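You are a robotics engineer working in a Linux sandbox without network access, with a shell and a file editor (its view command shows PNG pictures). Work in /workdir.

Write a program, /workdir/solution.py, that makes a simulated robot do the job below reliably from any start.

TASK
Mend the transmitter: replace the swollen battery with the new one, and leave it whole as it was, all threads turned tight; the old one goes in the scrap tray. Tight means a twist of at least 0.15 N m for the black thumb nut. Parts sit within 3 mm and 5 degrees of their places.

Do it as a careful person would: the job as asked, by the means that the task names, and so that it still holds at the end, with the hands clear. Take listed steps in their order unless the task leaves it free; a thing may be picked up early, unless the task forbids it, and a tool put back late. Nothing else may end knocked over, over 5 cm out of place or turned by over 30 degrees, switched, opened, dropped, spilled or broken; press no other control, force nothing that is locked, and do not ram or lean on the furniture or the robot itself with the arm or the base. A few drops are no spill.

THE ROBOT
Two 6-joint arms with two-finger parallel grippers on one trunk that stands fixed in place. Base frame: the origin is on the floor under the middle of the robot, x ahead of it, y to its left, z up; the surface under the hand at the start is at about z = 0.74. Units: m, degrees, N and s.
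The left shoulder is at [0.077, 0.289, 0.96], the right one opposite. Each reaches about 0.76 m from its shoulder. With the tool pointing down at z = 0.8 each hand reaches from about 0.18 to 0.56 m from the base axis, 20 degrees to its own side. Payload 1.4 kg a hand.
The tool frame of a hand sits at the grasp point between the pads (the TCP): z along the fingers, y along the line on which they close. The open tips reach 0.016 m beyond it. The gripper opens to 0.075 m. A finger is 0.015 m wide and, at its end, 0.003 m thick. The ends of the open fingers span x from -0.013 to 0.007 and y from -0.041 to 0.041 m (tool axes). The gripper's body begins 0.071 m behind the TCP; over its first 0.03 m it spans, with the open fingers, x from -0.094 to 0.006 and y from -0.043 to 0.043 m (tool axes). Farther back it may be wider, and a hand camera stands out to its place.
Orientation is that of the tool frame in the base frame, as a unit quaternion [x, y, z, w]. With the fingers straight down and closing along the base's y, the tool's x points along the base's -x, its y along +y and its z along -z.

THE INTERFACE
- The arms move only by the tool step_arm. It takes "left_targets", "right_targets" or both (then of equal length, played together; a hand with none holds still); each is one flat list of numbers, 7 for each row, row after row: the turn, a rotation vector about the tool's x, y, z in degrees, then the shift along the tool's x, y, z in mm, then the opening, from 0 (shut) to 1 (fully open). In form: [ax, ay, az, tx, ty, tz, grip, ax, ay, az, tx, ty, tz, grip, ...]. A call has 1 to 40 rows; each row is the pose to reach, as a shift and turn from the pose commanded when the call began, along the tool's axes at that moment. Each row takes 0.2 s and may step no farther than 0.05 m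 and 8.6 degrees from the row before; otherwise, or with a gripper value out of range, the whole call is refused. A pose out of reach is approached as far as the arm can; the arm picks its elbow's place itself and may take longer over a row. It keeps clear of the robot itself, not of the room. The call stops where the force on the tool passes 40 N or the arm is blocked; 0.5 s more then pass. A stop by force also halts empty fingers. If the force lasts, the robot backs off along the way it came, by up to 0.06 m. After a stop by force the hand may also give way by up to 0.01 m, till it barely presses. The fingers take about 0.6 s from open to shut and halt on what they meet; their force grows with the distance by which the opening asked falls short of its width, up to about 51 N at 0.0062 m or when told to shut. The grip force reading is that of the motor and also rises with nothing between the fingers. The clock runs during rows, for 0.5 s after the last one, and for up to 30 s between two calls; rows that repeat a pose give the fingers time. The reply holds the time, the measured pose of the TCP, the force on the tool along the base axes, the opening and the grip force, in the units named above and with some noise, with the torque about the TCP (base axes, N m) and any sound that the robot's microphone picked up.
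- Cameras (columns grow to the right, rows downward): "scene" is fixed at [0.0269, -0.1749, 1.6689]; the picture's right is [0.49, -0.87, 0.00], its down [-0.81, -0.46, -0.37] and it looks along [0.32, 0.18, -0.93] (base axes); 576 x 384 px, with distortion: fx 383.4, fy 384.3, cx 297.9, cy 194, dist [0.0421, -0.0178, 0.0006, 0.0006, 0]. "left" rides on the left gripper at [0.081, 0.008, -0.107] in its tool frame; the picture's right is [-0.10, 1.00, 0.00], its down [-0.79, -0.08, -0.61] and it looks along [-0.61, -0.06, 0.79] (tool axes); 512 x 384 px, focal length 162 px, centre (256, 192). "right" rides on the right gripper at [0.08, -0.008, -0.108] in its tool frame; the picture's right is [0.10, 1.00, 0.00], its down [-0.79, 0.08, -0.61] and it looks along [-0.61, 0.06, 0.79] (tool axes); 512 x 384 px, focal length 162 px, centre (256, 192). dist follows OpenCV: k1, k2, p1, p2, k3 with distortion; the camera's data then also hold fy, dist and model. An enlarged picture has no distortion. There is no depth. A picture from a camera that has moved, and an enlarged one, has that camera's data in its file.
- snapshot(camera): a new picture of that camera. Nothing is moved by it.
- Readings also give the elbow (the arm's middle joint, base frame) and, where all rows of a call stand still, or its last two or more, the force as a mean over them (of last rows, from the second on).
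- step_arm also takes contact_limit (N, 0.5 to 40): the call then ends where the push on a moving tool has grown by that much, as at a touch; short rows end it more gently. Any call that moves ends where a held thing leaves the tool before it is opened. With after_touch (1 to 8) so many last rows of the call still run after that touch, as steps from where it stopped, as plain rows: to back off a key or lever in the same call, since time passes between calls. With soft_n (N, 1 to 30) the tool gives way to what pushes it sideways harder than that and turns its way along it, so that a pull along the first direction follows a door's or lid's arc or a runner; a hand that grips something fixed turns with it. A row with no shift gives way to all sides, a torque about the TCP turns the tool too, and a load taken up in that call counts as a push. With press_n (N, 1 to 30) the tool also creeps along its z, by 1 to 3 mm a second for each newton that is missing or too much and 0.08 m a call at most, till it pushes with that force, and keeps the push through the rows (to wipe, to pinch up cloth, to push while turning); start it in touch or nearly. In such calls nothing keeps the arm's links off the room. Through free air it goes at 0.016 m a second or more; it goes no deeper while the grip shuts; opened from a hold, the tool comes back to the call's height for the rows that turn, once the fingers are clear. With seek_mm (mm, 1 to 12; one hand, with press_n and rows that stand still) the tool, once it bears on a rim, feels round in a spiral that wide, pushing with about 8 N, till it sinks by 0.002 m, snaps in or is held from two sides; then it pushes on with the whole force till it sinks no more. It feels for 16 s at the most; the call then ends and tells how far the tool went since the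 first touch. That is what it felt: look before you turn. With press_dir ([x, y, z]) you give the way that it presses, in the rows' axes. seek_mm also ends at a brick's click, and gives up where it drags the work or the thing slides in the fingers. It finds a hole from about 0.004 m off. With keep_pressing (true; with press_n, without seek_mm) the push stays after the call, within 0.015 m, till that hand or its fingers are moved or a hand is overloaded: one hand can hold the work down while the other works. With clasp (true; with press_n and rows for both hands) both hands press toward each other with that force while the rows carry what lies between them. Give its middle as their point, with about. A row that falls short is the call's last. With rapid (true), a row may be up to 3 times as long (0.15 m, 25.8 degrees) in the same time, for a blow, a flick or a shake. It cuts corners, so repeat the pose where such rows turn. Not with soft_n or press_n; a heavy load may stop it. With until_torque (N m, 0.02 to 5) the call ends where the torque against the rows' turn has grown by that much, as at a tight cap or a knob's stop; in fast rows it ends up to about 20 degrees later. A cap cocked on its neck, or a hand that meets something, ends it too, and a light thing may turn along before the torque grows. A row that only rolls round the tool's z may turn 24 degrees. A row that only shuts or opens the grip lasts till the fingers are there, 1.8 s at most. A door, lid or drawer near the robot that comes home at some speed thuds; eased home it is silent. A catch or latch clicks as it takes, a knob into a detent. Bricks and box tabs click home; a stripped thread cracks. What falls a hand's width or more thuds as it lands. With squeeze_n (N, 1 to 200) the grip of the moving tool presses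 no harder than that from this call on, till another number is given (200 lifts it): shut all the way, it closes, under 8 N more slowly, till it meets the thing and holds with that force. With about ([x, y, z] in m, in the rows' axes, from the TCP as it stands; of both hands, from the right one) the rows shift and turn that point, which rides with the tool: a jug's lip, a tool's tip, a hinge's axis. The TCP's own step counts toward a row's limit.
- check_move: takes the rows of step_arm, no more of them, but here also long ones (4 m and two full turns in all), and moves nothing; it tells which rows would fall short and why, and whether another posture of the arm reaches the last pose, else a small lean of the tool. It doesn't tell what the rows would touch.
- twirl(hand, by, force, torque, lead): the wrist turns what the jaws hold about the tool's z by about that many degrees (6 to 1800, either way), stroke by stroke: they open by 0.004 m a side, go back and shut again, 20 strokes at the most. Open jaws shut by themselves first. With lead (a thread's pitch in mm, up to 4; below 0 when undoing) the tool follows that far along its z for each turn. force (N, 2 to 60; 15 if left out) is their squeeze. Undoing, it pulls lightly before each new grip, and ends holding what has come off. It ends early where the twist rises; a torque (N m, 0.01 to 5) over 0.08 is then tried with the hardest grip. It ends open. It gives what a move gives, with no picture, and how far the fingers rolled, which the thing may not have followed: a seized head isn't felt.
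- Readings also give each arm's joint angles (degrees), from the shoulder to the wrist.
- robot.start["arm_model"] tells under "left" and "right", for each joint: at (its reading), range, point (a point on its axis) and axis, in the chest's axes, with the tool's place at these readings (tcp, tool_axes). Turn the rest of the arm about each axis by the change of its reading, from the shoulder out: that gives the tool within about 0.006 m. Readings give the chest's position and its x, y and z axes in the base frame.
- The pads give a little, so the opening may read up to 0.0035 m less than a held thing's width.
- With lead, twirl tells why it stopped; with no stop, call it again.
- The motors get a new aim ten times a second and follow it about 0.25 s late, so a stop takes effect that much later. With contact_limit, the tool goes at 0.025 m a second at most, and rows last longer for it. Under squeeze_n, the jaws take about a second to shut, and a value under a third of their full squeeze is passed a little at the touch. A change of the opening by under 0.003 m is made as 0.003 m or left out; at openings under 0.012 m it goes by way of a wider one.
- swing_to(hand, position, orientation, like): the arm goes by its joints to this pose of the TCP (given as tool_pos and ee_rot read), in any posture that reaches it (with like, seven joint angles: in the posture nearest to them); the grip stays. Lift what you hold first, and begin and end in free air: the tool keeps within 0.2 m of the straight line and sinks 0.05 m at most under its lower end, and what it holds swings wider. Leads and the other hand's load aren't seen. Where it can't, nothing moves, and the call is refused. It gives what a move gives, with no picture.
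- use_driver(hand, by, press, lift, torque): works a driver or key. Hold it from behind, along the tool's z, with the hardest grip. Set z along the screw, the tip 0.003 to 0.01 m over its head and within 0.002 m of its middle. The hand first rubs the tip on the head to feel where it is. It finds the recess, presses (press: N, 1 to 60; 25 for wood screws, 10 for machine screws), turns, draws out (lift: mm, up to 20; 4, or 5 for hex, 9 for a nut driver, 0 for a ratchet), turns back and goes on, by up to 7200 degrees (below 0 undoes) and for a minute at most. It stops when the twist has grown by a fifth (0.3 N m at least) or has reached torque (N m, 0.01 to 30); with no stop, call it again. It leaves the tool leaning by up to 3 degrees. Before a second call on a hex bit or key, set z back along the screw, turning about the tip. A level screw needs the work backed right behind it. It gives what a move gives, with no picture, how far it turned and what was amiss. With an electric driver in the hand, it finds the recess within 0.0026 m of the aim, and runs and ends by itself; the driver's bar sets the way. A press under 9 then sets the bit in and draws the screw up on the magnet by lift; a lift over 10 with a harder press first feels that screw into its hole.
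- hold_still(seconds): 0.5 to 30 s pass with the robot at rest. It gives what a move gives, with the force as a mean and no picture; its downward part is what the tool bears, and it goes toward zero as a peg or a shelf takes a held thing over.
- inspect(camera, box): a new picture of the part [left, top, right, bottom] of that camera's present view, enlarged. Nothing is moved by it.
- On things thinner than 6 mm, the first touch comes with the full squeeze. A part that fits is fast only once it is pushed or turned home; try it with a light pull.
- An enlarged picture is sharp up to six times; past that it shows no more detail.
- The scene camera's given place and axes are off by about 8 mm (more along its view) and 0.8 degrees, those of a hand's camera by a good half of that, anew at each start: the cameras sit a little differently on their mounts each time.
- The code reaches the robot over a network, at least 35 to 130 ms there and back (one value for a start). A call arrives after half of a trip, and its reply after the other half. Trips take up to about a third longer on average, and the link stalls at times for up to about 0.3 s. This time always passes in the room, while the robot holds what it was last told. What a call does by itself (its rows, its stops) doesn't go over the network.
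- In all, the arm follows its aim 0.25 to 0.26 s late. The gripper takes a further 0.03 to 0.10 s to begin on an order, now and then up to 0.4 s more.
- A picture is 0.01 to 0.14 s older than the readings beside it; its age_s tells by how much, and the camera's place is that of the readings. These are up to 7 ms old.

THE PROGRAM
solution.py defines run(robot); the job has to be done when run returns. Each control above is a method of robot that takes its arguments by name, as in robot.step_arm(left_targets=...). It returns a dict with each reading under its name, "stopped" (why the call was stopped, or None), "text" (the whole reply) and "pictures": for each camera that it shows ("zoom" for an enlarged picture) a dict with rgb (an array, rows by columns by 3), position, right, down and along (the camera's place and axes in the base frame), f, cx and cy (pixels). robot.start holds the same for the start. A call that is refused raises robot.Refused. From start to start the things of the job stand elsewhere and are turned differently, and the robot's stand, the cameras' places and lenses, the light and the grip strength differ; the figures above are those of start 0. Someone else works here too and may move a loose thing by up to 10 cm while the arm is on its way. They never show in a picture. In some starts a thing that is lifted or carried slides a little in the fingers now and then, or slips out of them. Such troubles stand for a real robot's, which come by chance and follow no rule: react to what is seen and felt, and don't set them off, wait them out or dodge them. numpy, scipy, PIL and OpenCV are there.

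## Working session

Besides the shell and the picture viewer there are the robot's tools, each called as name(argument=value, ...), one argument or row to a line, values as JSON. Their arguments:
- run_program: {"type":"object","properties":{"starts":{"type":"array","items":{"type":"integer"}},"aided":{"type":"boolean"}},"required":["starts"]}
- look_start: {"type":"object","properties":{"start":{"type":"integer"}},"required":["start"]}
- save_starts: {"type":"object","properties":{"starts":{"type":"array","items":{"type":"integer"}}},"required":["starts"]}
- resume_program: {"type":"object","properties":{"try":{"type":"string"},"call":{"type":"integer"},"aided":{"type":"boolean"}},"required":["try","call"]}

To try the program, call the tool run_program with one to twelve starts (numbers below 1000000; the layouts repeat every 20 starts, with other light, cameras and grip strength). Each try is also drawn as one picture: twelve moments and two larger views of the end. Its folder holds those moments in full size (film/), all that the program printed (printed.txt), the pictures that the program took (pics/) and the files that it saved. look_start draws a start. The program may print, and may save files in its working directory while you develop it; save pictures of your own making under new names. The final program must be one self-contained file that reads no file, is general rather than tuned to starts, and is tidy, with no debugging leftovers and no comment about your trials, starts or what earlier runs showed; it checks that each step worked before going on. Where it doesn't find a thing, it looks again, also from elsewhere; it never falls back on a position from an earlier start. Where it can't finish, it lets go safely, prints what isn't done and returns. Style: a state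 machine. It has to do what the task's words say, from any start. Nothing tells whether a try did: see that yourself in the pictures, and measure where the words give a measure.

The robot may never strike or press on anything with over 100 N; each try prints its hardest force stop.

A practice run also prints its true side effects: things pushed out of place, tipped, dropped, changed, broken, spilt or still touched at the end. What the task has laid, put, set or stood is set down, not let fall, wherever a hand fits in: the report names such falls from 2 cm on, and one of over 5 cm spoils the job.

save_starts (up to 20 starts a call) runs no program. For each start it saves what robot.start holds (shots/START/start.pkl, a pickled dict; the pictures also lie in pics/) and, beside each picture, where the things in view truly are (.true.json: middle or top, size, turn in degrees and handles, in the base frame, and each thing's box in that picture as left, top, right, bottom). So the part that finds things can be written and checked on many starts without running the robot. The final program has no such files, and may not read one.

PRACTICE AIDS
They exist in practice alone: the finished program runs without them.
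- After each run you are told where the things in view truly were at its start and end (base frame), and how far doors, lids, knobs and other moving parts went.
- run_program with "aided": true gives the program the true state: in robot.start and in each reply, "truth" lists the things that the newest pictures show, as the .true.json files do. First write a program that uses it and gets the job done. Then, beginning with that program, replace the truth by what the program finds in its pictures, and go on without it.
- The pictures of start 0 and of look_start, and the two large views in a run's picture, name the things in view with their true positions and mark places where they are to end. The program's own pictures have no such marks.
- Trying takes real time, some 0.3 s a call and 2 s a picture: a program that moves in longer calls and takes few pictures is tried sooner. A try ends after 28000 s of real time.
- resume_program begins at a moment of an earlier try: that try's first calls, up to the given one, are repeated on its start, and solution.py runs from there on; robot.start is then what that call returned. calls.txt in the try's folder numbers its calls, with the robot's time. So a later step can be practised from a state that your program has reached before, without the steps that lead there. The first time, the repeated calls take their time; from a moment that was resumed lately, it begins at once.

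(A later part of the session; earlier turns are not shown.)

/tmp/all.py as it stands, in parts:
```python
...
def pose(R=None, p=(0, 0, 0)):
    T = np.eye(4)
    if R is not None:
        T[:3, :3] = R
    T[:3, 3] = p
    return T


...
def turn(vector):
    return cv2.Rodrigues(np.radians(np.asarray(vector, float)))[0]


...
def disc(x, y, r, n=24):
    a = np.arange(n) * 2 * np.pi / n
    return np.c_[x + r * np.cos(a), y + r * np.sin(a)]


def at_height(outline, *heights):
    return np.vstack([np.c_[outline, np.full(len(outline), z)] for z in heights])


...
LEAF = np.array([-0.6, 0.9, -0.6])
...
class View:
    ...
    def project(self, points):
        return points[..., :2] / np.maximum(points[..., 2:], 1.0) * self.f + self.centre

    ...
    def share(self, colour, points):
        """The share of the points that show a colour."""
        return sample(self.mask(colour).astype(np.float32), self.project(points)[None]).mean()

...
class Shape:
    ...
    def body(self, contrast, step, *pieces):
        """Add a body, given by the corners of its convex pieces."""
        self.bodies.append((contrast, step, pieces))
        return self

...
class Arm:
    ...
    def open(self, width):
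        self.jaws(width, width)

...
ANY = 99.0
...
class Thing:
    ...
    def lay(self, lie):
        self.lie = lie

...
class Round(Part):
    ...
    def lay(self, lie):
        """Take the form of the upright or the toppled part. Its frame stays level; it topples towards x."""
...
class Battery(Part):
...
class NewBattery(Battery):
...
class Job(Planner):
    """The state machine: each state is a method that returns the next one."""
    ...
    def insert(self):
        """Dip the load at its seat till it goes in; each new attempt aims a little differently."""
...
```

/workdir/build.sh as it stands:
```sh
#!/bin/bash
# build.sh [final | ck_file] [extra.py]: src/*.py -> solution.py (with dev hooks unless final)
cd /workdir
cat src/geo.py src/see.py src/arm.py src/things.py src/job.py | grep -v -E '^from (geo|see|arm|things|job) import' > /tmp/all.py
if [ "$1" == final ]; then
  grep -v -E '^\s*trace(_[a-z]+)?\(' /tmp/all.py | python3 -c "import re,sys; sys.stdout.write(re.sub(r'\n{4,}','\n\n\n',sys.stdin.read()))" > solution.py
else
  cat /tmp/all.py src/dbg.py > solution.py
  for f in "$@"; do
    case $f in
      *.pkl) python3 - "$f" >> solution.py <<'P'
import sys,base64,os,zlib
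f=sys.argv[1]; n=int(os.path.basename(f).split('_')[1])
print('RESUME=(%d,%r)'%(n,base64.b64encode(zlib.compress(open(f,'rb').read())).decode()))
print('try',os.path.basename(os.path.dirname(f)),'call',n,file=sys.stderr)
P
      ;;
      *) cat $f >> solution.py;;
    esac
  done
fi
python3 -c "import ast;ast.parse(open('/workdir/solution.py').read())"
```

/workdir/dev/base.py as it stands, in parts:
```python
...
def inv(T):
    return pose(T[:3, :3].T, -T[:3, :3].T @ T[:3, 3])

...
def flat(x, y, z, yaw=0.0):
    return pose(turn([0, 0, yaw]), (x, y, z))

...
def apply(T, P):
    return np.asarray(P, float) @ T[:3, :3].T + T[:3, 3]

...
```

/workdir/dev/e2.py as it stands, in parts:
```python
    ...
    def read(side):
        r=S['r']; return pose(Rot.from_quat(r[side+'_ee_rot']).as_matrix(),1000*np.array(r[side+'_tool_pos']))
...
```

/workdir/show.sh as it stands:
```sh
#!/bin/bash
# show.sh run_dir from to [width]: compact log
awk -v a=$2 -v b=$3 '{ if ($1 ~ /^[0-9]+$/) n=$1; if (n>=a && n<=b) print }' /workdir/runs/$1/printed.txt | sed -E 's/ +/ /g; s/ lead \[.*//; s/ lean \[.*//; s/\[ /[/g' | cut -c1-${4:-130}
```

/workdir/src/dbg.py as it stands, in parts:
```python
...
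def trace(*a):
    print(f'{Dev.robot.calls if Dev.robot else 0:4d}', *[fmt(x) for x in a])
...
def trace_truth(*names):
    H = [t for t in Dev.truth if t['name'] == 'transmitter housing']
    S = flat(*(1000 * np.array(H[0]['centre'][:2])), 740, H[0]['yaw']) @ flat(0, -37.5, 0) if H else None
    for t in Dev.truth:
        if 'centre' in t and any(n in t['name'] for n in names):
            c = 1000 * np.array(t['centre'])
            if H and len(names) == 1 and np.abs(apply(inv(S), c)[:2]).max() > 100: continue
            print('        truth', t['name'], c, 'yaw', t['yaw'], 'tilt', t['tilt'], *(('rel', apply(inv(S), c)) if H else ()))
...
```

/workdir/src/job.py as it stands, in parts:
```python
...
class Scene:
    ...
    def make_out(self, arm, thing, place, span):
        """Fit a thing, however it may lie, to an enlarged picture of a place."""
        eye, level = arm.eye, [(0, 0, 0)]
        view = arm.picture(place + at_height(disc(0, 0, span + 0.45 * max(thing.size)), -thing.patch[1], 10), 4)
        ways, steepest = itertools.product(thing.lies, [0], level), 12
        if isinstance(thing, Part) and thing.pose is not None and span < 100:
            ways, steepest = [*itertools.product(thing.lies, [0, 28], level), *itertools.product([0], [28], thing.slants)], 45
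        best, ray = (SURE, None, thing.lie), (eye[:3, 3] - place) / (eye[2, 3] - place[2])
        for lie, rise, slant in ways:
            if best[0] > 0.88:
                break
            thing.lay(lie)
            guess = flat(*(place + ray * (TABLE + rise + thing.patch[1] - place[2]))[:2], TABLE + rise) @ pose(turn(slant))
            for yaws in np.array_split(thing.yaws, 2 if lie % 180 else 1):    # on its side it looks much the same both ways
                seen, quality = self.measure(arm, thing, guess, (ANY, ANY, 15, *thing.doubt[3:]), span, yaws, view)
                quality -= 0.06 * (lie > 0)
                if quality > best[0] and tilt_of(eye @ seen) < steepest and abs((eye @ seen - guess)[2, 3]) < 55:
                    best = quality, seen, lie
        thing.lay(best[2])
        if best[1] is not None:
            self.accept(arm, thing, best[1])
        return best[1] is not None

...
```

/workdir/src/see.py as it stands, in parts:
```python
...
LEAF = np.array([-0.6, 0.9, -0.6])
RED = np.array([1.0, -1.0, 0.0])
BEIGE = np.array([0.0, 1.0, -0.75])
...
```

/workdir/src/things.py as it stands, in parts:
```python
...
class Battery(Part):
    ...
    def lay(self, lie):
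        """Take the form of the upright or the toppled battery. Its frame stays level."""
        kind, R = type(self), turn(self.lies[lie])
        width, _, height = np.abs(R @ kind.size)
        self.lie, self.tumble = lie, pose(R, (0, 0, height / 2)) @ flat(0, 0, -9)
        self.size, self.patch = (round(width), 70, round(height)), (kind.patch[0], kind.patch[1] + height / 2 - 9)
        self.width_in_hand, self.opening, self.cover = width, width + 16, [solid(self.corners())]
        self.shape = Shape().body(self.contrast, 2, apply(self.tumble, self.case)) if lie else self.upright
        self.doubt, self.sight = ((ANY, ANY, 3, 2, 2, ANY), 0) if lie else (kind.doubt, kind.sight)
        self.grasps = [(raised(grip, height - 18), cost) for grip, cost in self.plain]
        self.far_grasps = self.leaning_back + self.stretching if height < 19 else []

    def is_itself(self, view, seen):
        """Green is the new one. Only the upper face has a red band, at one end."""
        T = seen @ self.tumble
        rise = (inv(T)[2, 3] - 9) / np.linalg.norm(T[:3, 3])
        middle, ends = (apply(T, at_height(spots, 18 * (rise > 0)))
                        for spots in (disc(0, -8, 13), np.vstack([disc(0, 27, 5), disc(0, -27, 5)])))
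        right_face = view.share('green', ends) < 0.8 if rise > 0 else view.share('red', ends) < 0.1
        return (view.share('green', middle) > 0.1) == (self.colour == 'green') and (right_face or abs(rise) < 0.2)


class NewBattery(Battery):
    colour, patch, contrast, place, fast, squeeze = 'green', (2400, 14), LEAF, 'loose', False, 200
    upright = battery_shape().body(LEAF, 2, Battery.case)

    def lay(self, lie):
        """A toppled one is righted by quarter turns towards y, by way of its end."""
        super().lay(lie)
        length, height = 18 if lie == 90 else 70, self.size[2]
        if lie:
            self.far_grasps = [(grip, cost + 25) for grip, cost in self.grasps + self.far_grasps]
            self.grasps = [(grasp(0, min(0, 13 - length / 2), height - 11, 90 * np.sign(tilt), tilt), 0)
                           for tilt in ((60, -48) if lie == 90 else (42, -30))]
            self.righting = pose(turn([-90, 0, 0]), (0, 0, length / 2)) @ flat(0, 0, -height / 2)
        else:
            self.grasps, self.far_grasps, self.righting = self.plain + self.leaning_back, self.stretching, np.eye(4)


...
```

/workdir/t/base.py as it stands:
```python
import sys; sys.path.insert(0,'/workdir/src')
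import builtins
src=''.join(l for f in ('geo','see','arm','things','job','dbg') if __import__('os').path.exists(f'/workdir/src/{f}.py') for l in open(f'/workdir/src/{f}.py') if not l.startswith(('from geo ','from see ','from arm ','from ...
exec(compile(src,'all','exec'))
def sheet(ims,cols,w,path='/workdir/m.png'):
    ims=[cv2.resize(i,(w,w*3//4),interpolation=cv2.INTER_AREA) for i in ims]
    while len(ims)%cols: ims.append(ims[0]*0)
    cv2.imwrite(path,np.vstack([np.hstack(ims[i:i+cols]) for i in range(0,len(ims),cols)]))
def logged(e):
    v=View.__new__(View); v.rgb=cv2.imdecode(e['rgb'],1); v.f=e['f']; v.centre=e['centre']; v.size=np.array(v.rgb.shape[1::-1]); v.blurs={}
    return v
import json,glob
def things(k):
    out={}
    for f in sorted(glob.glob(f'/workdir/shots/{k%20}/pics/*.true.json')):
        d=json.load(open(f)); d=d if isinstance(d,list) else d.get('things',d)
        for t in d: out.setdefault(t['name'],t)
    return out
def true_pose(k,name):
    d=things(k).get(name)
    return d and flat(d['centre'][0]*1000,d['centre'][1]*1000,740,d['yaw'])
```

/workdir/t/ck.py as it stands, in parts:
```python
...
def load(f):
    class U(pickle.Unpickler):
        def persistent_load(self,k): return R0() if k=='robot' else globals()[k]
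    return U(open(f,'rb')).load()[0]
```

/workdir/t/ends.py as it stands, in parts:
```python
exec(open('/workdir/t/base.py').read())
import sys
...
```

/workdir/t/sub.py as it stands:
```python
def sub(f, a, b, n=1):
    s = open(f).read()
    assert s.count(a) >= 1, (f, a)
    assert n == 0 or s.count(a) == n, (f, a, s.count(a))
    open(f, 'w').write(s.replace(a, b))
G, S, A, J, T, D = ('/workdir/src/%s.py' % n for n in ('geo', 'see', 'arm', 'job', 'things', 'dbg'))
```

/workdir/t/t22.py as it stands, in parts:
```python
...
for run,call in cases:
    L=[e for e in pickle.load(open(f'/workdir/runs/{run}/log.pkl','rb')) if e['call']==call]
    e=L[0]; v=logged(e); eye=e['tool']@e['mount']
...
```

run_program(
  starts=[13,1,6],
  aided=true,
)

```text
start 13: the program ran to its end; ended at 534 s after 438 calls; force stops 0; side effects: none; picture: runs/044_start13/film.png
truly, at the start (base frame, m): transmitter housing middle [0.368, 0.163, 0.766], turned -96.0 degrees; screen board middle [0.33, 0.167, 0.774], turned -96.0 degrees; orange key pad middle [0.299, 0.171, 0.776], turned -96.0 degrees; white face plate middle [0.33, 0.167, 0.785], turned -96.0 degrees; new battery middle [0.48, -0.013, 0.749], turned -156.0 degrees; black thumb nut middle [0.297, 0.233, 0.786], turned -96.0 degrees; black thumb nut middle [0.284, 0.11, 0.786], turned -96.0 degrees; blue stick knob middle [0.352, 0.223, 0.79], turned -96.0 degrees; blue stick knob middle [0.34, 0.108, 0.79], turned -96.0 degrees; scrap top [0.268, -0.049, 0.744], turned -91.0 degrees; scrap tray middle [0.268, -0.049, 0.754], turned -91.0 degrees; leaflet middle [0.688, -0.045, 0.873], turned -82.0 degrees
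truly, at the end (base frame, m): transmitter housing middle [0.368, 0.163, 0.766], turned -96.0 degrees; screen board middle [0.33, 0.167, 0.774], turned -96.0 degrees; orange key pad middle [0.299, 0.171, 0.776], turned -96.0 degrees; white face plate middle [0.33, 0.167, 0.785], turned -96.0 degrees; new battery middle [0.42, -0.109, 0.749], turned -153.0 degrees; black thumb nut middle [0.297, 0.233, 0.786], turned -96.0 degrees; black thumb nut middle [0.284, 0.11, 0.786], turned -96.0 degrees; blue stick knob middle [0.352, 0.223, 0.79], turned -96.0 degrees; blue stick knob middle [0.34, 0.108, 0.79], turned -96.0 degrees; scrap top [0.268, -0.049, 0.744], turned -91.0 degrees; scrap tray middle [0.268, -0.049, 0.754], turned -91.0 degrees; leaflet middle [0.688, -0.045, 0.873], turned -82.0 degrees
 . r t530 [416.8 -101.1 760.2 y120.1 t0.8] F [-1.9 -0.9  3.4] Mz -0.01 w35.3 lead [-0.04  0.72  0.31 -0.3   0.44 -0.24]
 434     . r t531 [416.8 -100.6 760.1 y120.2 t0.7] F [-1.4 -0.4  3.8] Mz -0.01 w35.3 lead [-0.09  1.11  0.53 -0.7   0.4  -0.26]
 435     . r t532 [416.9 -100.8 759.8 y120.1 t0.7] F [-0.8 -0.4  5.3] Mz 0.0 w35.3 lead [-0.06  1.48  0.6  -1.12  0.41 -0.28]
 435 ground -0.85
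 435 == release t=532 cpu=56 new battery table
 436     . r t533 [416.8 -100.7 760.6 y120.1 t0.7] F [0.5 0.9 1.1] Mz 0.01 w52.3 lead [-0.04  0.58  0.45 -0.36  0.26 -0.18]
 437     . r t534 [416.8 -101.2 789.7 y120.0 t0.9] F [-0.1  0.2 -1.2] Mz -0.01 w52.3 lead [ 0.05 -0.98 -0.43  0.42  0.16 -0.26]
 438    fit new battery q=1.00 d [0.2 0.6 2. ] [-0.1  0.1 -0.2] at [417.3 -102.1 741.1 y-150.2 t0.1] lean [-0.8  3.7 -0. ] lift -1.8
 438 == plan t=534 cpu=56 new battery table
 438 plan new battery table 19.68 right [-0.0 -0.0 21.0 y-90.0 t0.0] table
 438 == approach t=534 cpu=57 new battery table
STOPPED

start 1: the program ran to its end; ended at 414 s after 139 calls; force stops 0; side effects: none; picture: runs/044_start1/film.png
truly, at the start (base frame, m): transmitter housing middle [0.367, 0.253, 0.766], turned -129.0 degrees; screen board middle [0.338, 0.276, 0.774], turned -129.0 degrees; orange key pad middle [0.313, 0.296, 0.776], turned -129.0 degrees; white face plate middle [0.338, 0.276, 0.785], turned -129.0 degrees; new battery middle [0.474, -0.048, 0.749], turned 171.0 degrees; black thumb nut middle [0.346, 0.35, 0.786], turned -129.0 degrees; black thumb nut middle [0.268, 0.253, 0.786], turned -129.0 degrees; blue stick knob middle [0.387, 0.311, 0.79], turned -129.0 degrees; blue stick knob middle [0.314, 0.221, 0.79], turned -129.0 degrees; scrap top [0.335, -0.22, 0.744], turned -90.0 degrees; scrap tray middle [0.335, -0.22, 0.754], turned -90.0 degrees
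truly, at the end (base frame, m): transmitter housing middle [0.367, 0.253, 0.766], turned -129.0 degrees; screen board middle [0.338, 0.276, 0.774], turned -129.0 degrees; orange key pad middle [0.313, 0.296, 0.776], turned -129.0 degrees; white face plate middle [0.338, 0.276, 0.785], turned -129.0 degrees; new battery middle [0.267, 0.446, 0.749], turned 2.0 degrees; black thumb nut middle [0.346, 0.35, 0.786], turned -129.0 degrees; black thumb nut middle [0.268, 0.253, 0.786], turned -129.0 degrees; blue stick knob middle [0.387, 0.311, 0.79], turned -129.0 degrees; blue stick knob middle [0.314, 0.221, 0.79], turned -129.0 degrees; scrap top [0.335, -0.22, 0.744], turned -90.0 degrees; scrap tray middle [0.335, -0.22, 0.754], turned -90.0 degrees
.8 -2.1  1.5] Mz -0.01 w35.4 lead [-0.21  0.74 -0.18 -0.95 -0.64  0.06]
 134     . l t406 [261.2 473.6 760.2 y-91.0 t28.9] F [-2.5 -1.3  3.9] Mz -0.02 w35.4 lead [-0.22  1.03 -0.43 -1.65 -0.63  0.12]
 134 ground -0.38
 134 == release t=406 cpu=356 new battery table
 135     . l t408 [261.5 474.2 760.8 y-91.0 t28.9] F [-1.4 -1.6  0.1] Mz 0.0 w52.4 lead [-0.26  0.48 -0.34 -0.09 -0.31  0.16]
 136     . l t409 [259.7 489.2 785.7 y-90.8 t28.8] F [-0.4  0.2 -1.2] Mz 0.03 w52.4 lead [-0.08 -0.73 -1.1   1.06  0.38 -0.12]
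 136 == behold t=409 cpu=356 new battery table
 137     . l t413 [281.8 421.2 881.6 y-151.4 t0.1] F [2.3 1.  0.2] Mz -0.01 w52.4 lead [-0.71 -0.64  0.56 -0.51  0.26 -0.16]
 139    fit new battery q=0.88 d [ 1.4 10.1 -2.7] [4.6 3.  0.8] at [265.6 448.9 737.3 y1.0 t5.5] lean [-1.2 -0.5 -0. ] lift -0.6
 139 LIE 0 [273.3 437.2 740.0 y0.8 t0.0]
        truth new battery [267. 446. 749.] yaw 2.0 tilt 0 rel [ -87.1 -161.7    9. ]
 139 == plan t=413 cpu=357 new battery table
STOPPED

start 6: the program ran to its end; ended at 224 s after 114 calls; force stops 0; side effects: none; picture: runs/044_start6/film.png
truly, at the start (base frame, m): transmitter housing middle [0.53, 0.115, 0.766], turned -121.0 degrees; screen board middle [0.498, 0.134, 0.774], turned -121.0 degrees; orange key pad middle [0.471, 0.15, 0.776], turned -121.0 degrees; white face plate middle [0.498, 0.134, 0.785], turned -121.0 degrees; new battery middle [0.557, -0.089, 0.749], turned -59.0 degrees; black thumb nut middle [0.495, 0.208, 0.786], turned -121.0 degrees; black thumb nut middle [0.432, 0.101, 0.786], turned -121.0 degrees; blue stick knob middle [0.542, 0.176, 0.79], turned -121.0 degrees; blue stick knob middle [0.482, 0.076, 0.79], turned -121.0 degrees; scrap top [0.435, -0.22, 0.744], turned -90.0 degrees; scrap tray middle [0.435, -0.22, 0.754], turned -90.0 degrees
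truly, at the end (base frame, m): transmitter housing middle [0.448, 0.149, 0.766], turned -105.0 degrees; screen board middle [0.412, 0.159, 0.774], turned -105.0 degrees; orange key pad middle [0.381, 0.168, 0.776], turned -105.0 degrees; white face plate middle [0.412, 0.159, 0.785], turned -105.0 degrees; new battery middle [0.49, 0.591, 0.749], turned -114.0 degrees; black thumb nut middle [0.39, 0.23, 0.786], turned -105.0 degrees; black thumb nut middle [0.357, 0.11, 0.786], turned -105.0 degrees; blue stick knob middle [0.443, 0.211, 0.79], turned -105.0 degrees; blue stick knob middle [0.412, 0.099, 0.79], turned -105.0 degrees; scrap top [0.435, -0.22, 0.744], turned -90.0 degrees; scrap tray middle [0.435, -0.22, 0.754], turned -90.0 degrees
 battery q=0.99 d [ 8.4 -0.8 -1.5] [  -0.     1.6 -120.6] at [487.9 583.9 738.5 y-120.6 t1.3] lean [ 0.3 -1.8 -0. ] lift -1.3
 114 LIE 0 [487.9 583.9 738.5 y-120.6 t1.3]
        truth new battery [490. 591. 749.] yaw -114.0 tilt 0 rel [-437.8  -36.3    9. ]
 114 == plan t=224 cpu=47 new battery table
 114 INJECT side
plan: no way is seen to bring the new battery to the table
 114 == recover t=224 cpu=48 new battery table
Traceback (most recent call last):
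  File "solution.py", line 1990, in run
    job = Job(p); job.run(job.prepare)
                  ~~~~~~~^^^^^^^^^^^^^
  File "solution.py", line 1394, in run
    trace_state(self, state)
    ~~~~~~~~~~~^^^^^^^^^^^^^
  File "solution.py", line 1977, in trace_state
    with open(f'ck_{robot.calls:04d}_{state.__name__}.pkl', 'wb') as f: P(f).dump((job, state.__name__))
                                                                        ~~~~~~~~~^^^^^^^^^^^^^^^^^^^^^^^
AttributeError: Can't get local object 'plan.<locals>.<lambda>'
```

```bash
cd /workdir && for s in 13 1 6; do echo "--- $s"; grep -E "INJECT|LIE|truth|^[a-z_]+: | plan |ground" runs/044_start$s/printed.txt | grep -v "==" | sed -E 's/ +/ /g; s/ rel .*//' | cut -c1-130 | head -24; done
```

```text
--- 13
 25 INJECT up
 25 plan new battery table 70.59 right [0.0 0.0 21.0 y90.0 t0.0] table
 31 plan new battery table 24.64 right [0.0 0.0 21.0 y90.0 t0.0] table
 54 ground -1.87
 57 plan new battery table 19.70 right [0.0 0.0 21.0 y90.0 t0.0] table
 73 ground -0.69
 76 plan new battery table 19.70 right [0.0 0.0 21.0 y90.0 t0.0] table
 93 ground -0.96
 96 plan new battery table 19.70 right [-0.0 -0.0 21.0 y-90.0 t0.0] table
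 112 ground -0.73
 115 plan new battery table 19.68 right [0.0 0.0 21.0 y90.0 t0.0] table
 135 ground -0.73
 138 plan new battery table 19.69 right [-0.0 -0.0 21.0 y-90.0 t0.0] table
 156 ground -0.95
 159 plan new battery table 19.68 right [-0.0 -0.0 21.0 y-90.0 t0.0] table
 174 ground -0.88
 177 plan new battery table 19.68 right [-0.0 -0.0 21.0 y-90.0 t0.0] table
 192 ground -1.06
 195 plan new battery table 19.68 right [-0.0 -0.0 21.0 y-90.0 t0.0] table
 212 ground -0.36
 215 plan new battery table 19.68 right [-0.0 -0.0 21.0 y-90.0 t0.0] table
 229 ground -0.56
 232 plan new battery table 19.68 right [-0.0 -0.0 21.0 y-90.0 t0.0] table
 246 ground -0.70
--- 1
 26 INJECT up
 26 plan new battery table 24.88 right [-0.0 -32.7 18.9 y-90.0 t42.0] table
 42 ground 3.39
 47 LIE 90 [413.2 -139.4 740.1 y30.1 t0.5]
 truth new battery [ 413. -135. 775.] yaw -151.0 tilt 90
 47 INJECT over
 47 plan new battery table 15.26 left [-0.0 -13.9 67.0 y-90.0 t60.0] table
 66 ground -0.13
 71 LIE 0 [273.5 433.2 740.0 y0.2 t0.0]
 truth new battery [266. 443. 749.] yaw 1.0 tilt 0
 71 INJECT up
 71 plan new battery table 19.57 left [0.0 -30.0 20.9 y90.0 t30.0] table
 88 ground -8.01
 95 LIE 90 [285.6 562.1 745.7 y-3.3 t8.4]
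 truth new battery [276. 561. 775.] yaw -2.0 tilt 90
 95 INJECT side
 95 plan new battery table 58.77 left [-0.0 -0.0 73.0 y-90.0 t0.0] table
pick: the left hand is held up by something
 116 LIE 90 [270.9 564.3 739.1 y-3.4 t1.2]
 truth new battery [275. 561. 775.] yaw -2.0 tilt 90
 116 plan new battery table 16.80 left [-0.0 -13.9 67.0 y-90.0 t60.0] table
 134 ground -0.38
 139 LIE 0 [273.3 437.2 740.0 y0.8 t0.0]
 truth new battery [267. 446. 749.] yaw 2.0 tilt 0
--- 6
 40 INJECT up
 40 plan new battery table 61.31 right [-0.0 -22.7 20.4 y-90.0 t33.0] table
 54 ground 2.86
 59 LIE 90 [426.5 -75.3 729.6 y62.6 t3.9]
 truth new battery [420. -80. 775.] yaw 61.0 tilt 90
 59 INJECT over
 59 plan new battery table 18.45 left [-0.0 -13.9 67.0 y-90.0 t60.0] table
 80 ground -1.69
 85 LIE 0 [355.2 291.6 740.0 y179.3 t0.0]
 truth new battery [348. 285. 749.] yaw -174.0 tilt 0
 85 INJECT up
 85 plan new battery table 25.54 left [0.0 -30.0 20.9 y90.0 t30.0] table
 101 ground 16.62
set_down: something lies under the new battery
 109 ground -3.84
 114 LIE 0 [487.9 583.9 738.5 y-120.6 t1.3]
 truth new battery [490. 591. 749.] yaw -114.0 tilt 0
 114 INJECT side
plan: no way is seen to bring the new battery to the table
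```

```bash
cd /workdir && ./show.sh 044_start6 85 110 140 | grep -v "== " | head -50; echo; ./show.sh 044_start1 95 116 130 | awk '!/fit new/ || $0 ~ /q=(0.[7-9]|1.0)/' | head -50
```

```text
 85 fit new battery q=0.97 d [1.6 -8.5 -0.9] [0.9 2.4 179.2] at [353.8 287.9 739.1 y179.3 t1.7]
 85 LIE 0 [355.2 291.6 740.0 y179.3 t0.0]
 truth new battery [348. 285. 749.] yaw -174.0 tilt 0 rel [-105.5 -94.3 9. ]
 85 INJECT up
 85 plan new battery table 25.54 left [0.0 -30.0 20.9 y90.0 t30.0] table
 86 . l t182 [356.4 344.2 798.1 y-90.7 t29.8] F [-0.4 0.3 0.6] Mz -0.04 w52.5
 87 fit new battery q=0.69 d [16.5 -4.2 -2.7] [-0.3 0.8 1.1] at [338.8 296.0 737.3 y-179.7 t0.9]
 88 fit new battery q=0.68 d [16.3 -4.8 -1.5] [-0.4 0.8 1.2] at [338.9 296.6 738.5 y-179.6 t0.9]
 89 . l t185 [338.7 337.6 777.4 y-90.3 t29.7] F [0.5 0. 0.6] Mz -0.02 w52.5
 90 fit new battery q=0.67 d [0.2 2.1 -0.7] [-0.2 0.4 -0. ] at [338.6 293.9 736.6 y-179.7 t1.3]
 91 fit new battery q=0.67 d [0.1 2. -0.4] [-0.2 0.4 -0. ] at [338.6 294.0 736.9 y-179.7 t1.3]
 92 . l t187 [338.1 335.0 776.4 y-90.1 t29.9] F [0.4 0.7 0.3] Mz -0.02 w52.5
 93 . l t189 [337.6 324.0 757.7 y-90.2 t29.6] F [0.5 0.7 0.6] Mz -0.05 w52.5
 94 . l t191 [337.0 323.1 756.9 y-90.1 t30.1] F [-0.3 0. 2. ] Mz -0.03 w35.0
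 95 . l t192 [337.1 323.8 771.1 y-90.1 t29.8] F [-0.9 -0.9 -2.1] Mz -0.02 w35.0
 96 fit new battery q=0.78 d [0.7 3. -0.4] [-0. 0.2 0.8] at [338.0 291.7 750.2 y-179.0 t1.6]
 97 . l t199 [332.3 269.4 839.7 y-121.4 t58.7] F [-0.3 0.9 -1.1] Mz 0.01 w35.0
 98 fit new battery q=0.79 d [-0. 0.1 -0.5] [-0.2 0.1 -0.1] at [342.1 287.4 806.9 y150.0 t89.5]
 99 . l t200 [336.6 271.7 823.2 y-121.2 t60.9] F [-0.8 -0.5 7.3] Mz 0.07 w35.0
 100 . l t201 [337.8 273.8 823.0 y-121.3 t61.9] F [-1.6 -0.3 7.1] Mz 0.05 w35.0
 101 . l t202 [339.0 275.6 822.9 y-121.7 t62.9] F [-1.8 -0.9 8.4] Mz 0.06 w35.0
 101 ground 16.62
set_down: something lies under the new battery
 102 . l t203 [338.3 275.7 844.2 y-121.7 t62.6] F [-0.4 0.6 -2.1] Mz 0.04 w35.0
 103 . l t210 [448.9 597.6 793.0 y-30.0 t29.8] F [0.5 0.3 0. ] Mz -0.02 w35.0
 104 fit new battery q=0.77 d [-0. 0.5 2.5] [4.6 0.3 0. ] at [477.3 581.2 774.1 y-119.8 t3.6]
 105 . l t212 [449.0 596.9 765.1 y-29.7 t25.6] F [-1.7 0.3 -1.1] Mz -0.02 w35.0
 106 . l t213 [449.9 597.7 761.4 y-29.9 t25.5] F [-0.9 -0.7 0. ] Mz -0.02 w35.0
 107 . l t213 [449.5 596.9 757.9 y-29.7 t25.5] F [-0.4 0.3 1.2] Mz 0.01 w35.0
 108 . l t214 [450.4 597.7 757.6 y-29.9 t25.6] F [-1.4 -0.5 0.3] Mz -0.04 w35.0
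 109 . l t215 [450.6 598.1 757.3 y-30.0 t25.7] F [-1.8 0.7 2.4] Mz 0.0 w35.0
 109 ground -3.84
 110 . l t216 [451.0 598.3 757.7 y-30.0 t25.7] F [-0.5 0.3 0. ] Mz -0.03 w51.8

 95 fit new battery q=1.00 d [12.7 -1.9 5.7] [5.5 -6.3 -3. ] at [285.6 562.1 745.7 y-3.3 t8.4]
 95 fit new battery q=1.00 d [12.7 -1.9 5.7] [-9.7 -8.6 176.6] at [285.6 562.1 745.7 y176.7 t8.4]
 95 LIE 90 [285.6 562.1 745.7 y-3.3 t8.4]
 truth new battery [276. 561. 775.] yaw -2.0 tilt 90 rel [-182.1 -227.1 35. ]
 95 == plan t=164 cpu=170 new battery table
 95 INJECT side
 95 plan new battery table 58.77 left [-0.0 -0.0 73.0 y-90.0 t0.0] table
 95 == approach t=164 cpu=171 new battery table
 96 . l t248 [272.6 553.0 862.6 y-92.3 t8.7] F [1.3 1.2 -0.2] Mz -0.03 w33.8
 97 fit new battery q=0.98 d [-3.2 -6. 0.4] [-8.2 1.5 0.5] at [282.1 556.3 745.2 y-2.8 t5.3]
 97 == pick t=248 cpu=171 new battery table
 98 . l t249 [271.9 559.8 840.8 y-92.4 t5.5] F [-1.9 -2. -0.6] Mz 0.0 w33.8
 99 fit new battery q=1.00 d [-2.1 -0.8 0.7] [-0.6 -0.1 -0.4] at [279.8 555.7 745.7 y-3.2 t5.6]
 100 . l t251 [275.2 561.0 831.8 y-92.9 t5.8] F [0.1 0. 8.7] Mz 0.0 w33.8
pick: the left hand is held up by something
 100 == recover t=251 cpu=171 new battery table
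 101 . l t252 [274.9 561.0 832.7 y-92.9 t5.9] F [-0.5 0. 2.3] Mz 0.0 w45.7
 102 . l t253 [274.6 559.2 842.9 y-93.0 t6.1] F [-0.1 0.5 -1.3] Mz 0.01 w45.9
 103 . l t258 [361.3 274.3 872.1 y175.5 t0.1] F [0.7 0.3 0.3] Mz 0.02 w45.9
 104 fit transmitter q=1.00 d [10.8 8.1 7. ] [4. -4.9 -0.2] at [337.5 262.8 747.0 y-130.8 t6.4]
 104 == find t=258 cpu=171 new battery table
 106 . l t262 [230.7 543.8 1018.2 y-124.6 t10.0] F [0.7 0.2 -0.4] Mz 0.04 w45.9
 108 fit new battery q=0.94 d [-3.7 -4.9 -1.4] [0.9 -1.4 176.6] at [271.1 564.2 738.6 y176.6 t1.1]
 108 fit new battery q=0.94 d [-3.7 -4.9 -1.4] [0.9 0.6 -3.4] at [271.1 564.2 738.6 y-3.4 t1.1]
 108 fit new battery q=0.94 d [5.3 3.6 -28.8] [1. 0.5 -3.3] at [271.0 564.0 739.2 y-3.3 t1.2]
 108 fit new battery q=0.94 d [5.3 3.6 -28.8] [0.8 -1.6 176.7] at [271.0 564.0 739.2 y176.7 t1.2]
 108 == behold t=262 cpu=187 new battery table
 109 . l t281 [285.4 584.0 870.7 y-128.8 t0.3] F [-1.4 -1.6 0.1] Mz 0.03 w45.9
 111 fit new battery q=0.94 d [-5.2 -4.2 -0.6] [0.7 0.6 -4. ] at [270.8 562.5 739.4 y-3.9 t0.9]
 111 fit new battery q=0.94 d [-5.2 -4.2 -0.6] [0.9 -1.1 176. ] at [270.8 562.5 739.4 y176.1 t0.9]
 111 fit new battery q=0.94 d [1.6 1.7 -28.4] [0.8 0.6 -3.9] at [270.8 562.4 739.6 y-3.9 t1.0]
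 111 fit new battery q=0.94 d [1.6 1.7 -28.4] [0.9 -1.2 176.1] at [270.8 562.4 739.6 y176.1 t1.0]
 112 fit new battery q=0.93 d [-1. -2.2 -1.3] [1.2 -0.9 176. ] at [270.0 561.9 738.7 y176.0 t0.9]
 112 fit new battery q=0.93 d [-1. -2.2 -1.3] [0.6 0.8 -4. ] at [270.0 561.9 738.7 y-4.0 t0.9]
 112 fit new battery q=0.93 d [5.1 3.4 -29.2] [0.6 0.7 -4. ] at [270.0 561.9 738.8 y-4.0 t1.0]
 112 fit new battery q=0.93 d [5.1 3.4 -29.2] [1.2 -0.9 176. ] at [270.0 561.9 738.8 y176.0 t1.0]
 113 fit new battery q=0.93 d [-1.7 -2.8 -2. ] [1.2 -0.4 175.6] at [269.2 561.2 738.0 y175.7 t0.8]
 113 fit new battery q=0.93 d [-1.7 -2.8 -2. ] [0.3 0.8 -4.3] at [269.2 561.2 738.0 y-4.3 t0.8]
 114 . l t360 [231.3 543.1 1019.2 y-124.7 t9.9] F [0.1 0. -1.5] Mz 0.0 w45.9
 116 fit new battery q=0.93 d [-3.9 -4.5 -1.3] [1.1 -1.5 176.6] at [271.0 564.4 738.7 y176.6 t1.2]
 116 fit new battery q=0.93 d [-3.9 -4.5 -1.3] [1. 0.7 -3.4] at [271.0 564.4 738.7 y-3.4 t1.2]
 116 fit new battery q=0.94 d [5.1 4. -28.9] [1. 0.7 -3.4] at [270.9 564.3 739.1 y-3.4 t1.2]
 116 fit new battery q=0.94 d [5.1 4. -28.9] [1.1 -1.6 176.6] at [270.9 564.3 739.1 y176.6 t1.2]
 116 LIE 90 [270.9 564.3 739.1 y-3.4 t1.2]
 truth new battery [275. 561. 775.] yaw -2.0 tilt 90 rel [-181.5 -227.8 35. ]
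 116 == plan t=360 cpu=355 new battery table
 116 plan new battery table 16.80 left [-0.0 -13.9 67.0 y-90.0 t60.0] table
 116 == approach t=360 cpu=355 new battery table
```

```bash
cd /workdir && python3 - <<'E'
exec(open('t/base.py').read())
ims=[]
for run,calls in (('044_start1',(47,49,95,111,116,118)),('044_start6',(59,87,98))):
    L = pickle.load(open(f'runs/{run}/log.pkl','rb'))
    for c in calls:
        R=[r for r in L if r['call']==c and r['name']=='new battery']
        if not R: ims.append(np.zeros((300,400,3),np.uint8)); continue
        r=max(R,key=lambda r:r['quality']); v=logged(r)
        im=v.rgb[...,::-1].copy()
        b=NewBattery('n'); b.lay(90)
        for F in (0,180):
            T=r['T']@flat(0,0,0,F)@b.tumble
            rise=(inv(T)[2,3]-9)/np.linalg.norm(T[:3,3])
            ends=apply(T,at_height(np.vstack([disc(0,27,5),disc(0,-27,5)]),18*(rise>0)))
            print(run,c,round(r['quality'],2),round(rise,2),v.share('green',ends).round(2),v.share('red',ends).round(2))
        for p in v.project(ends): cv2.circle(im,tuple(p.round().astype(int)),1,(0,255,255))
        cv2.putText(im,str(c),(5,30),0,1,(0,255,255),2); ims.append(im)
sheet(ims,3,400)
E
```

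```text
044_start1 47 0.97 0.04 0.83 0.0
044_start1 47 0.97 -0.04 0.83 0.0
044_start1 95 1.0 0.05 0.75 0.0
044_start1 95 1.0 -0.05 0.75 0.0
044_start1 111 0.94 0.18 0.04 0.31
044_start1 111 0.94 -0.18 0.04 0.31
044_start1 116 0.94 0.26 0.0 0.39
044_start1 116 0.94 -0.27 0.0 0.39
044_start1 118 0.92 0.93 0.5 0.5
044_start1 118 0.92 -1.03 0.5 0.5
044_start6 59 0.83 -0.09 0.12 0.0
044_start6 59 0.83 0.08 0.12 0.0
044_start6 87 0.69 0.19 1.0 0.0
044_start6 87 0.69 -0.2 1.0 0.0
044_start6 98 0.79 0.14 1.0 0.0
044_start6 98 0.79 -0.14 1.0 0.0
```

View /workdir/m.png

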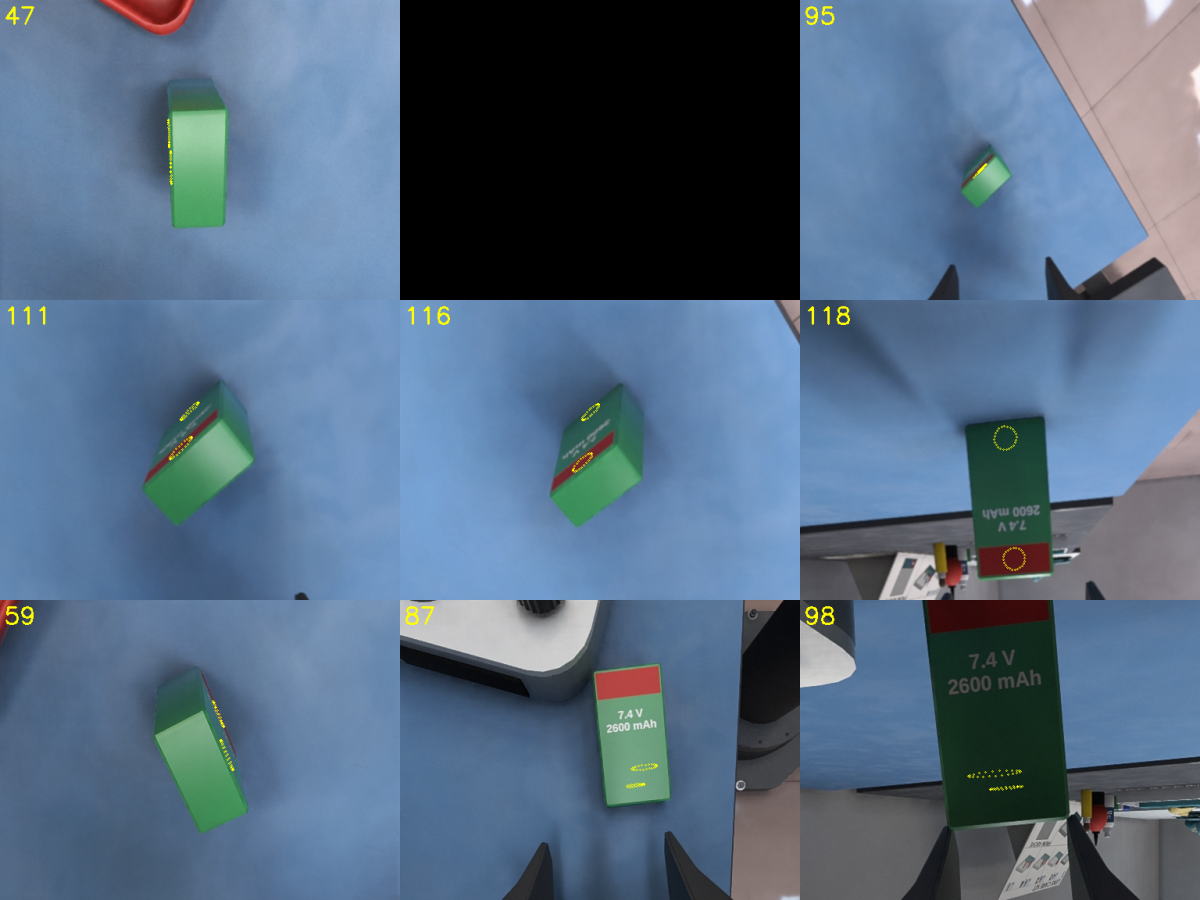

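```bash
cd /workdir && python3 - <<'E'
exec(open('t/sub.py').read())
sub(T, """        T = seen @ self.tumble
        rise = (inv(T)[2, 3] - 9) / np.linalg.norm(T[:3, 3])
        middle, ends = (apply(T, at_height(spots, 18 * (rise > 0)))
                        for spots in (disc(0, -8, 13), np.vstack([disc(0, 27, 5), disc(0, -27, 5)])))
        right_face = view.share('green', ends) < 0.8 if rise > 0 else view.share('red', ends) < 0.1
        return (view.share('green', middle) > 0.1) == (self.colour == 'green') and (right_face or abs(rise) < 0.2)
""", """        T, core = seen @ self.tumble, apply(seen, at_height(disc(0, 0, 8), self.size[2] - 1, self.size[2] / 2))
        upper = inv(T)[2, 3] > 9
        ends = apply(T, at_height(np.vstack([disc(0, 27, 5), disc(0, -27, 5)]), 18 * upper))
        right_face = view.share('green', ends) < 0.9 if upper else view.share('red', ends) < 0.1
        return right_face and (view.share('green', core) > 0.1) == (self.colour == 'green')
""")
sub(T, """        self.doubt, self.sight = ((ANY, ANY, 3, 2, 2, ANY), 0) if lie else (kind.doubt, kind.sight)
""", "")
sub(T, "'green', (2400, 14), LEAF, 'loose'", "'green', (2400, 14), LIME, 'loose'")
sub(S, "RED = np.array([1.0, -1.0, 0.0])", "LIME = np.array([0.1, 0.7, -0.8])\nRED = np.array([1.0, -1.0, 0.0])")
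sub(J, """            if best[0] > 0.88:
                break""", """            if best[0] > 0.88 - 0.03 * (best[2] > 0):
                break""")
E
cat > x/flip.py <<'E'
PAD = 300
_plan, _itself, _behold, _to_do = Job.plan, Battery.is_itself, Job.behold, Job.to_do
class Fl: script = ['up', 'over', 'free', 'up', 'side', 'free']; blind = False; last = None
Battery.is_itself = lambda self, view, seen: Fl.blind or _itself(self, view, seen)
def behold(self):
    Fl.blind = False; prior = self.goal @ inv(self.part.righting); nxt = _behold(self); n = self.part
    Fl.prior = prior
    trace('LIE', n.lie, n.pose, 'prior', prior); trace_truth('new', '-'); return nxt
def plan(self):
    n = self.body.new
    if Fl.blind and not n.lie: Fl.script.insert(0, Fl.last); Fl.blind = False
    if Fl.script and Fl.script[0] == 'free' and not n.lie: Fl.script.pop(0)
    if not Fl.script: raise SystemExit
    s = Fl.script[0]
    if s != 'free' and not Fl.blind:
        if s != 'up' and n.lie != 90:
            if n.lie: return _plan(self)
            Fl.script.insert(0, 'up'); s = 'up'
        Fl.last = Fl.script.pop(0); Fl.blind = True; trace('INJECT', s)
        if s == 'up': n.lay(180)
        if s == 'over' and (inv(Fl.prior) @ n.pose)[0, 0] < 0: n.pose = n.pose @ flat(0, 0, 0, 180)
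        if s == 'side':
            n.width_in_hand, n.opening = 18, 34
            F = flat(0, 0, 0, 90)
            n.grasps = [(F @ g, c) for g, c in n.grasps]; n.far_grasps = []
            n.righting = pose(turn([-90, 0, 0]), (0, 0, 18)) @ flat(0, 0, -35) @ inv(F)
    return _plan(self)
Job.plan, Job.behold = plan, behold
Job.to_do = lambda self: [(self.body.new, 'table')]
STOP = lambda job, name: job.troubles >= 4 or job.errands > 16
E
./build.sh x/flip.py
```

```text
(no output)
```

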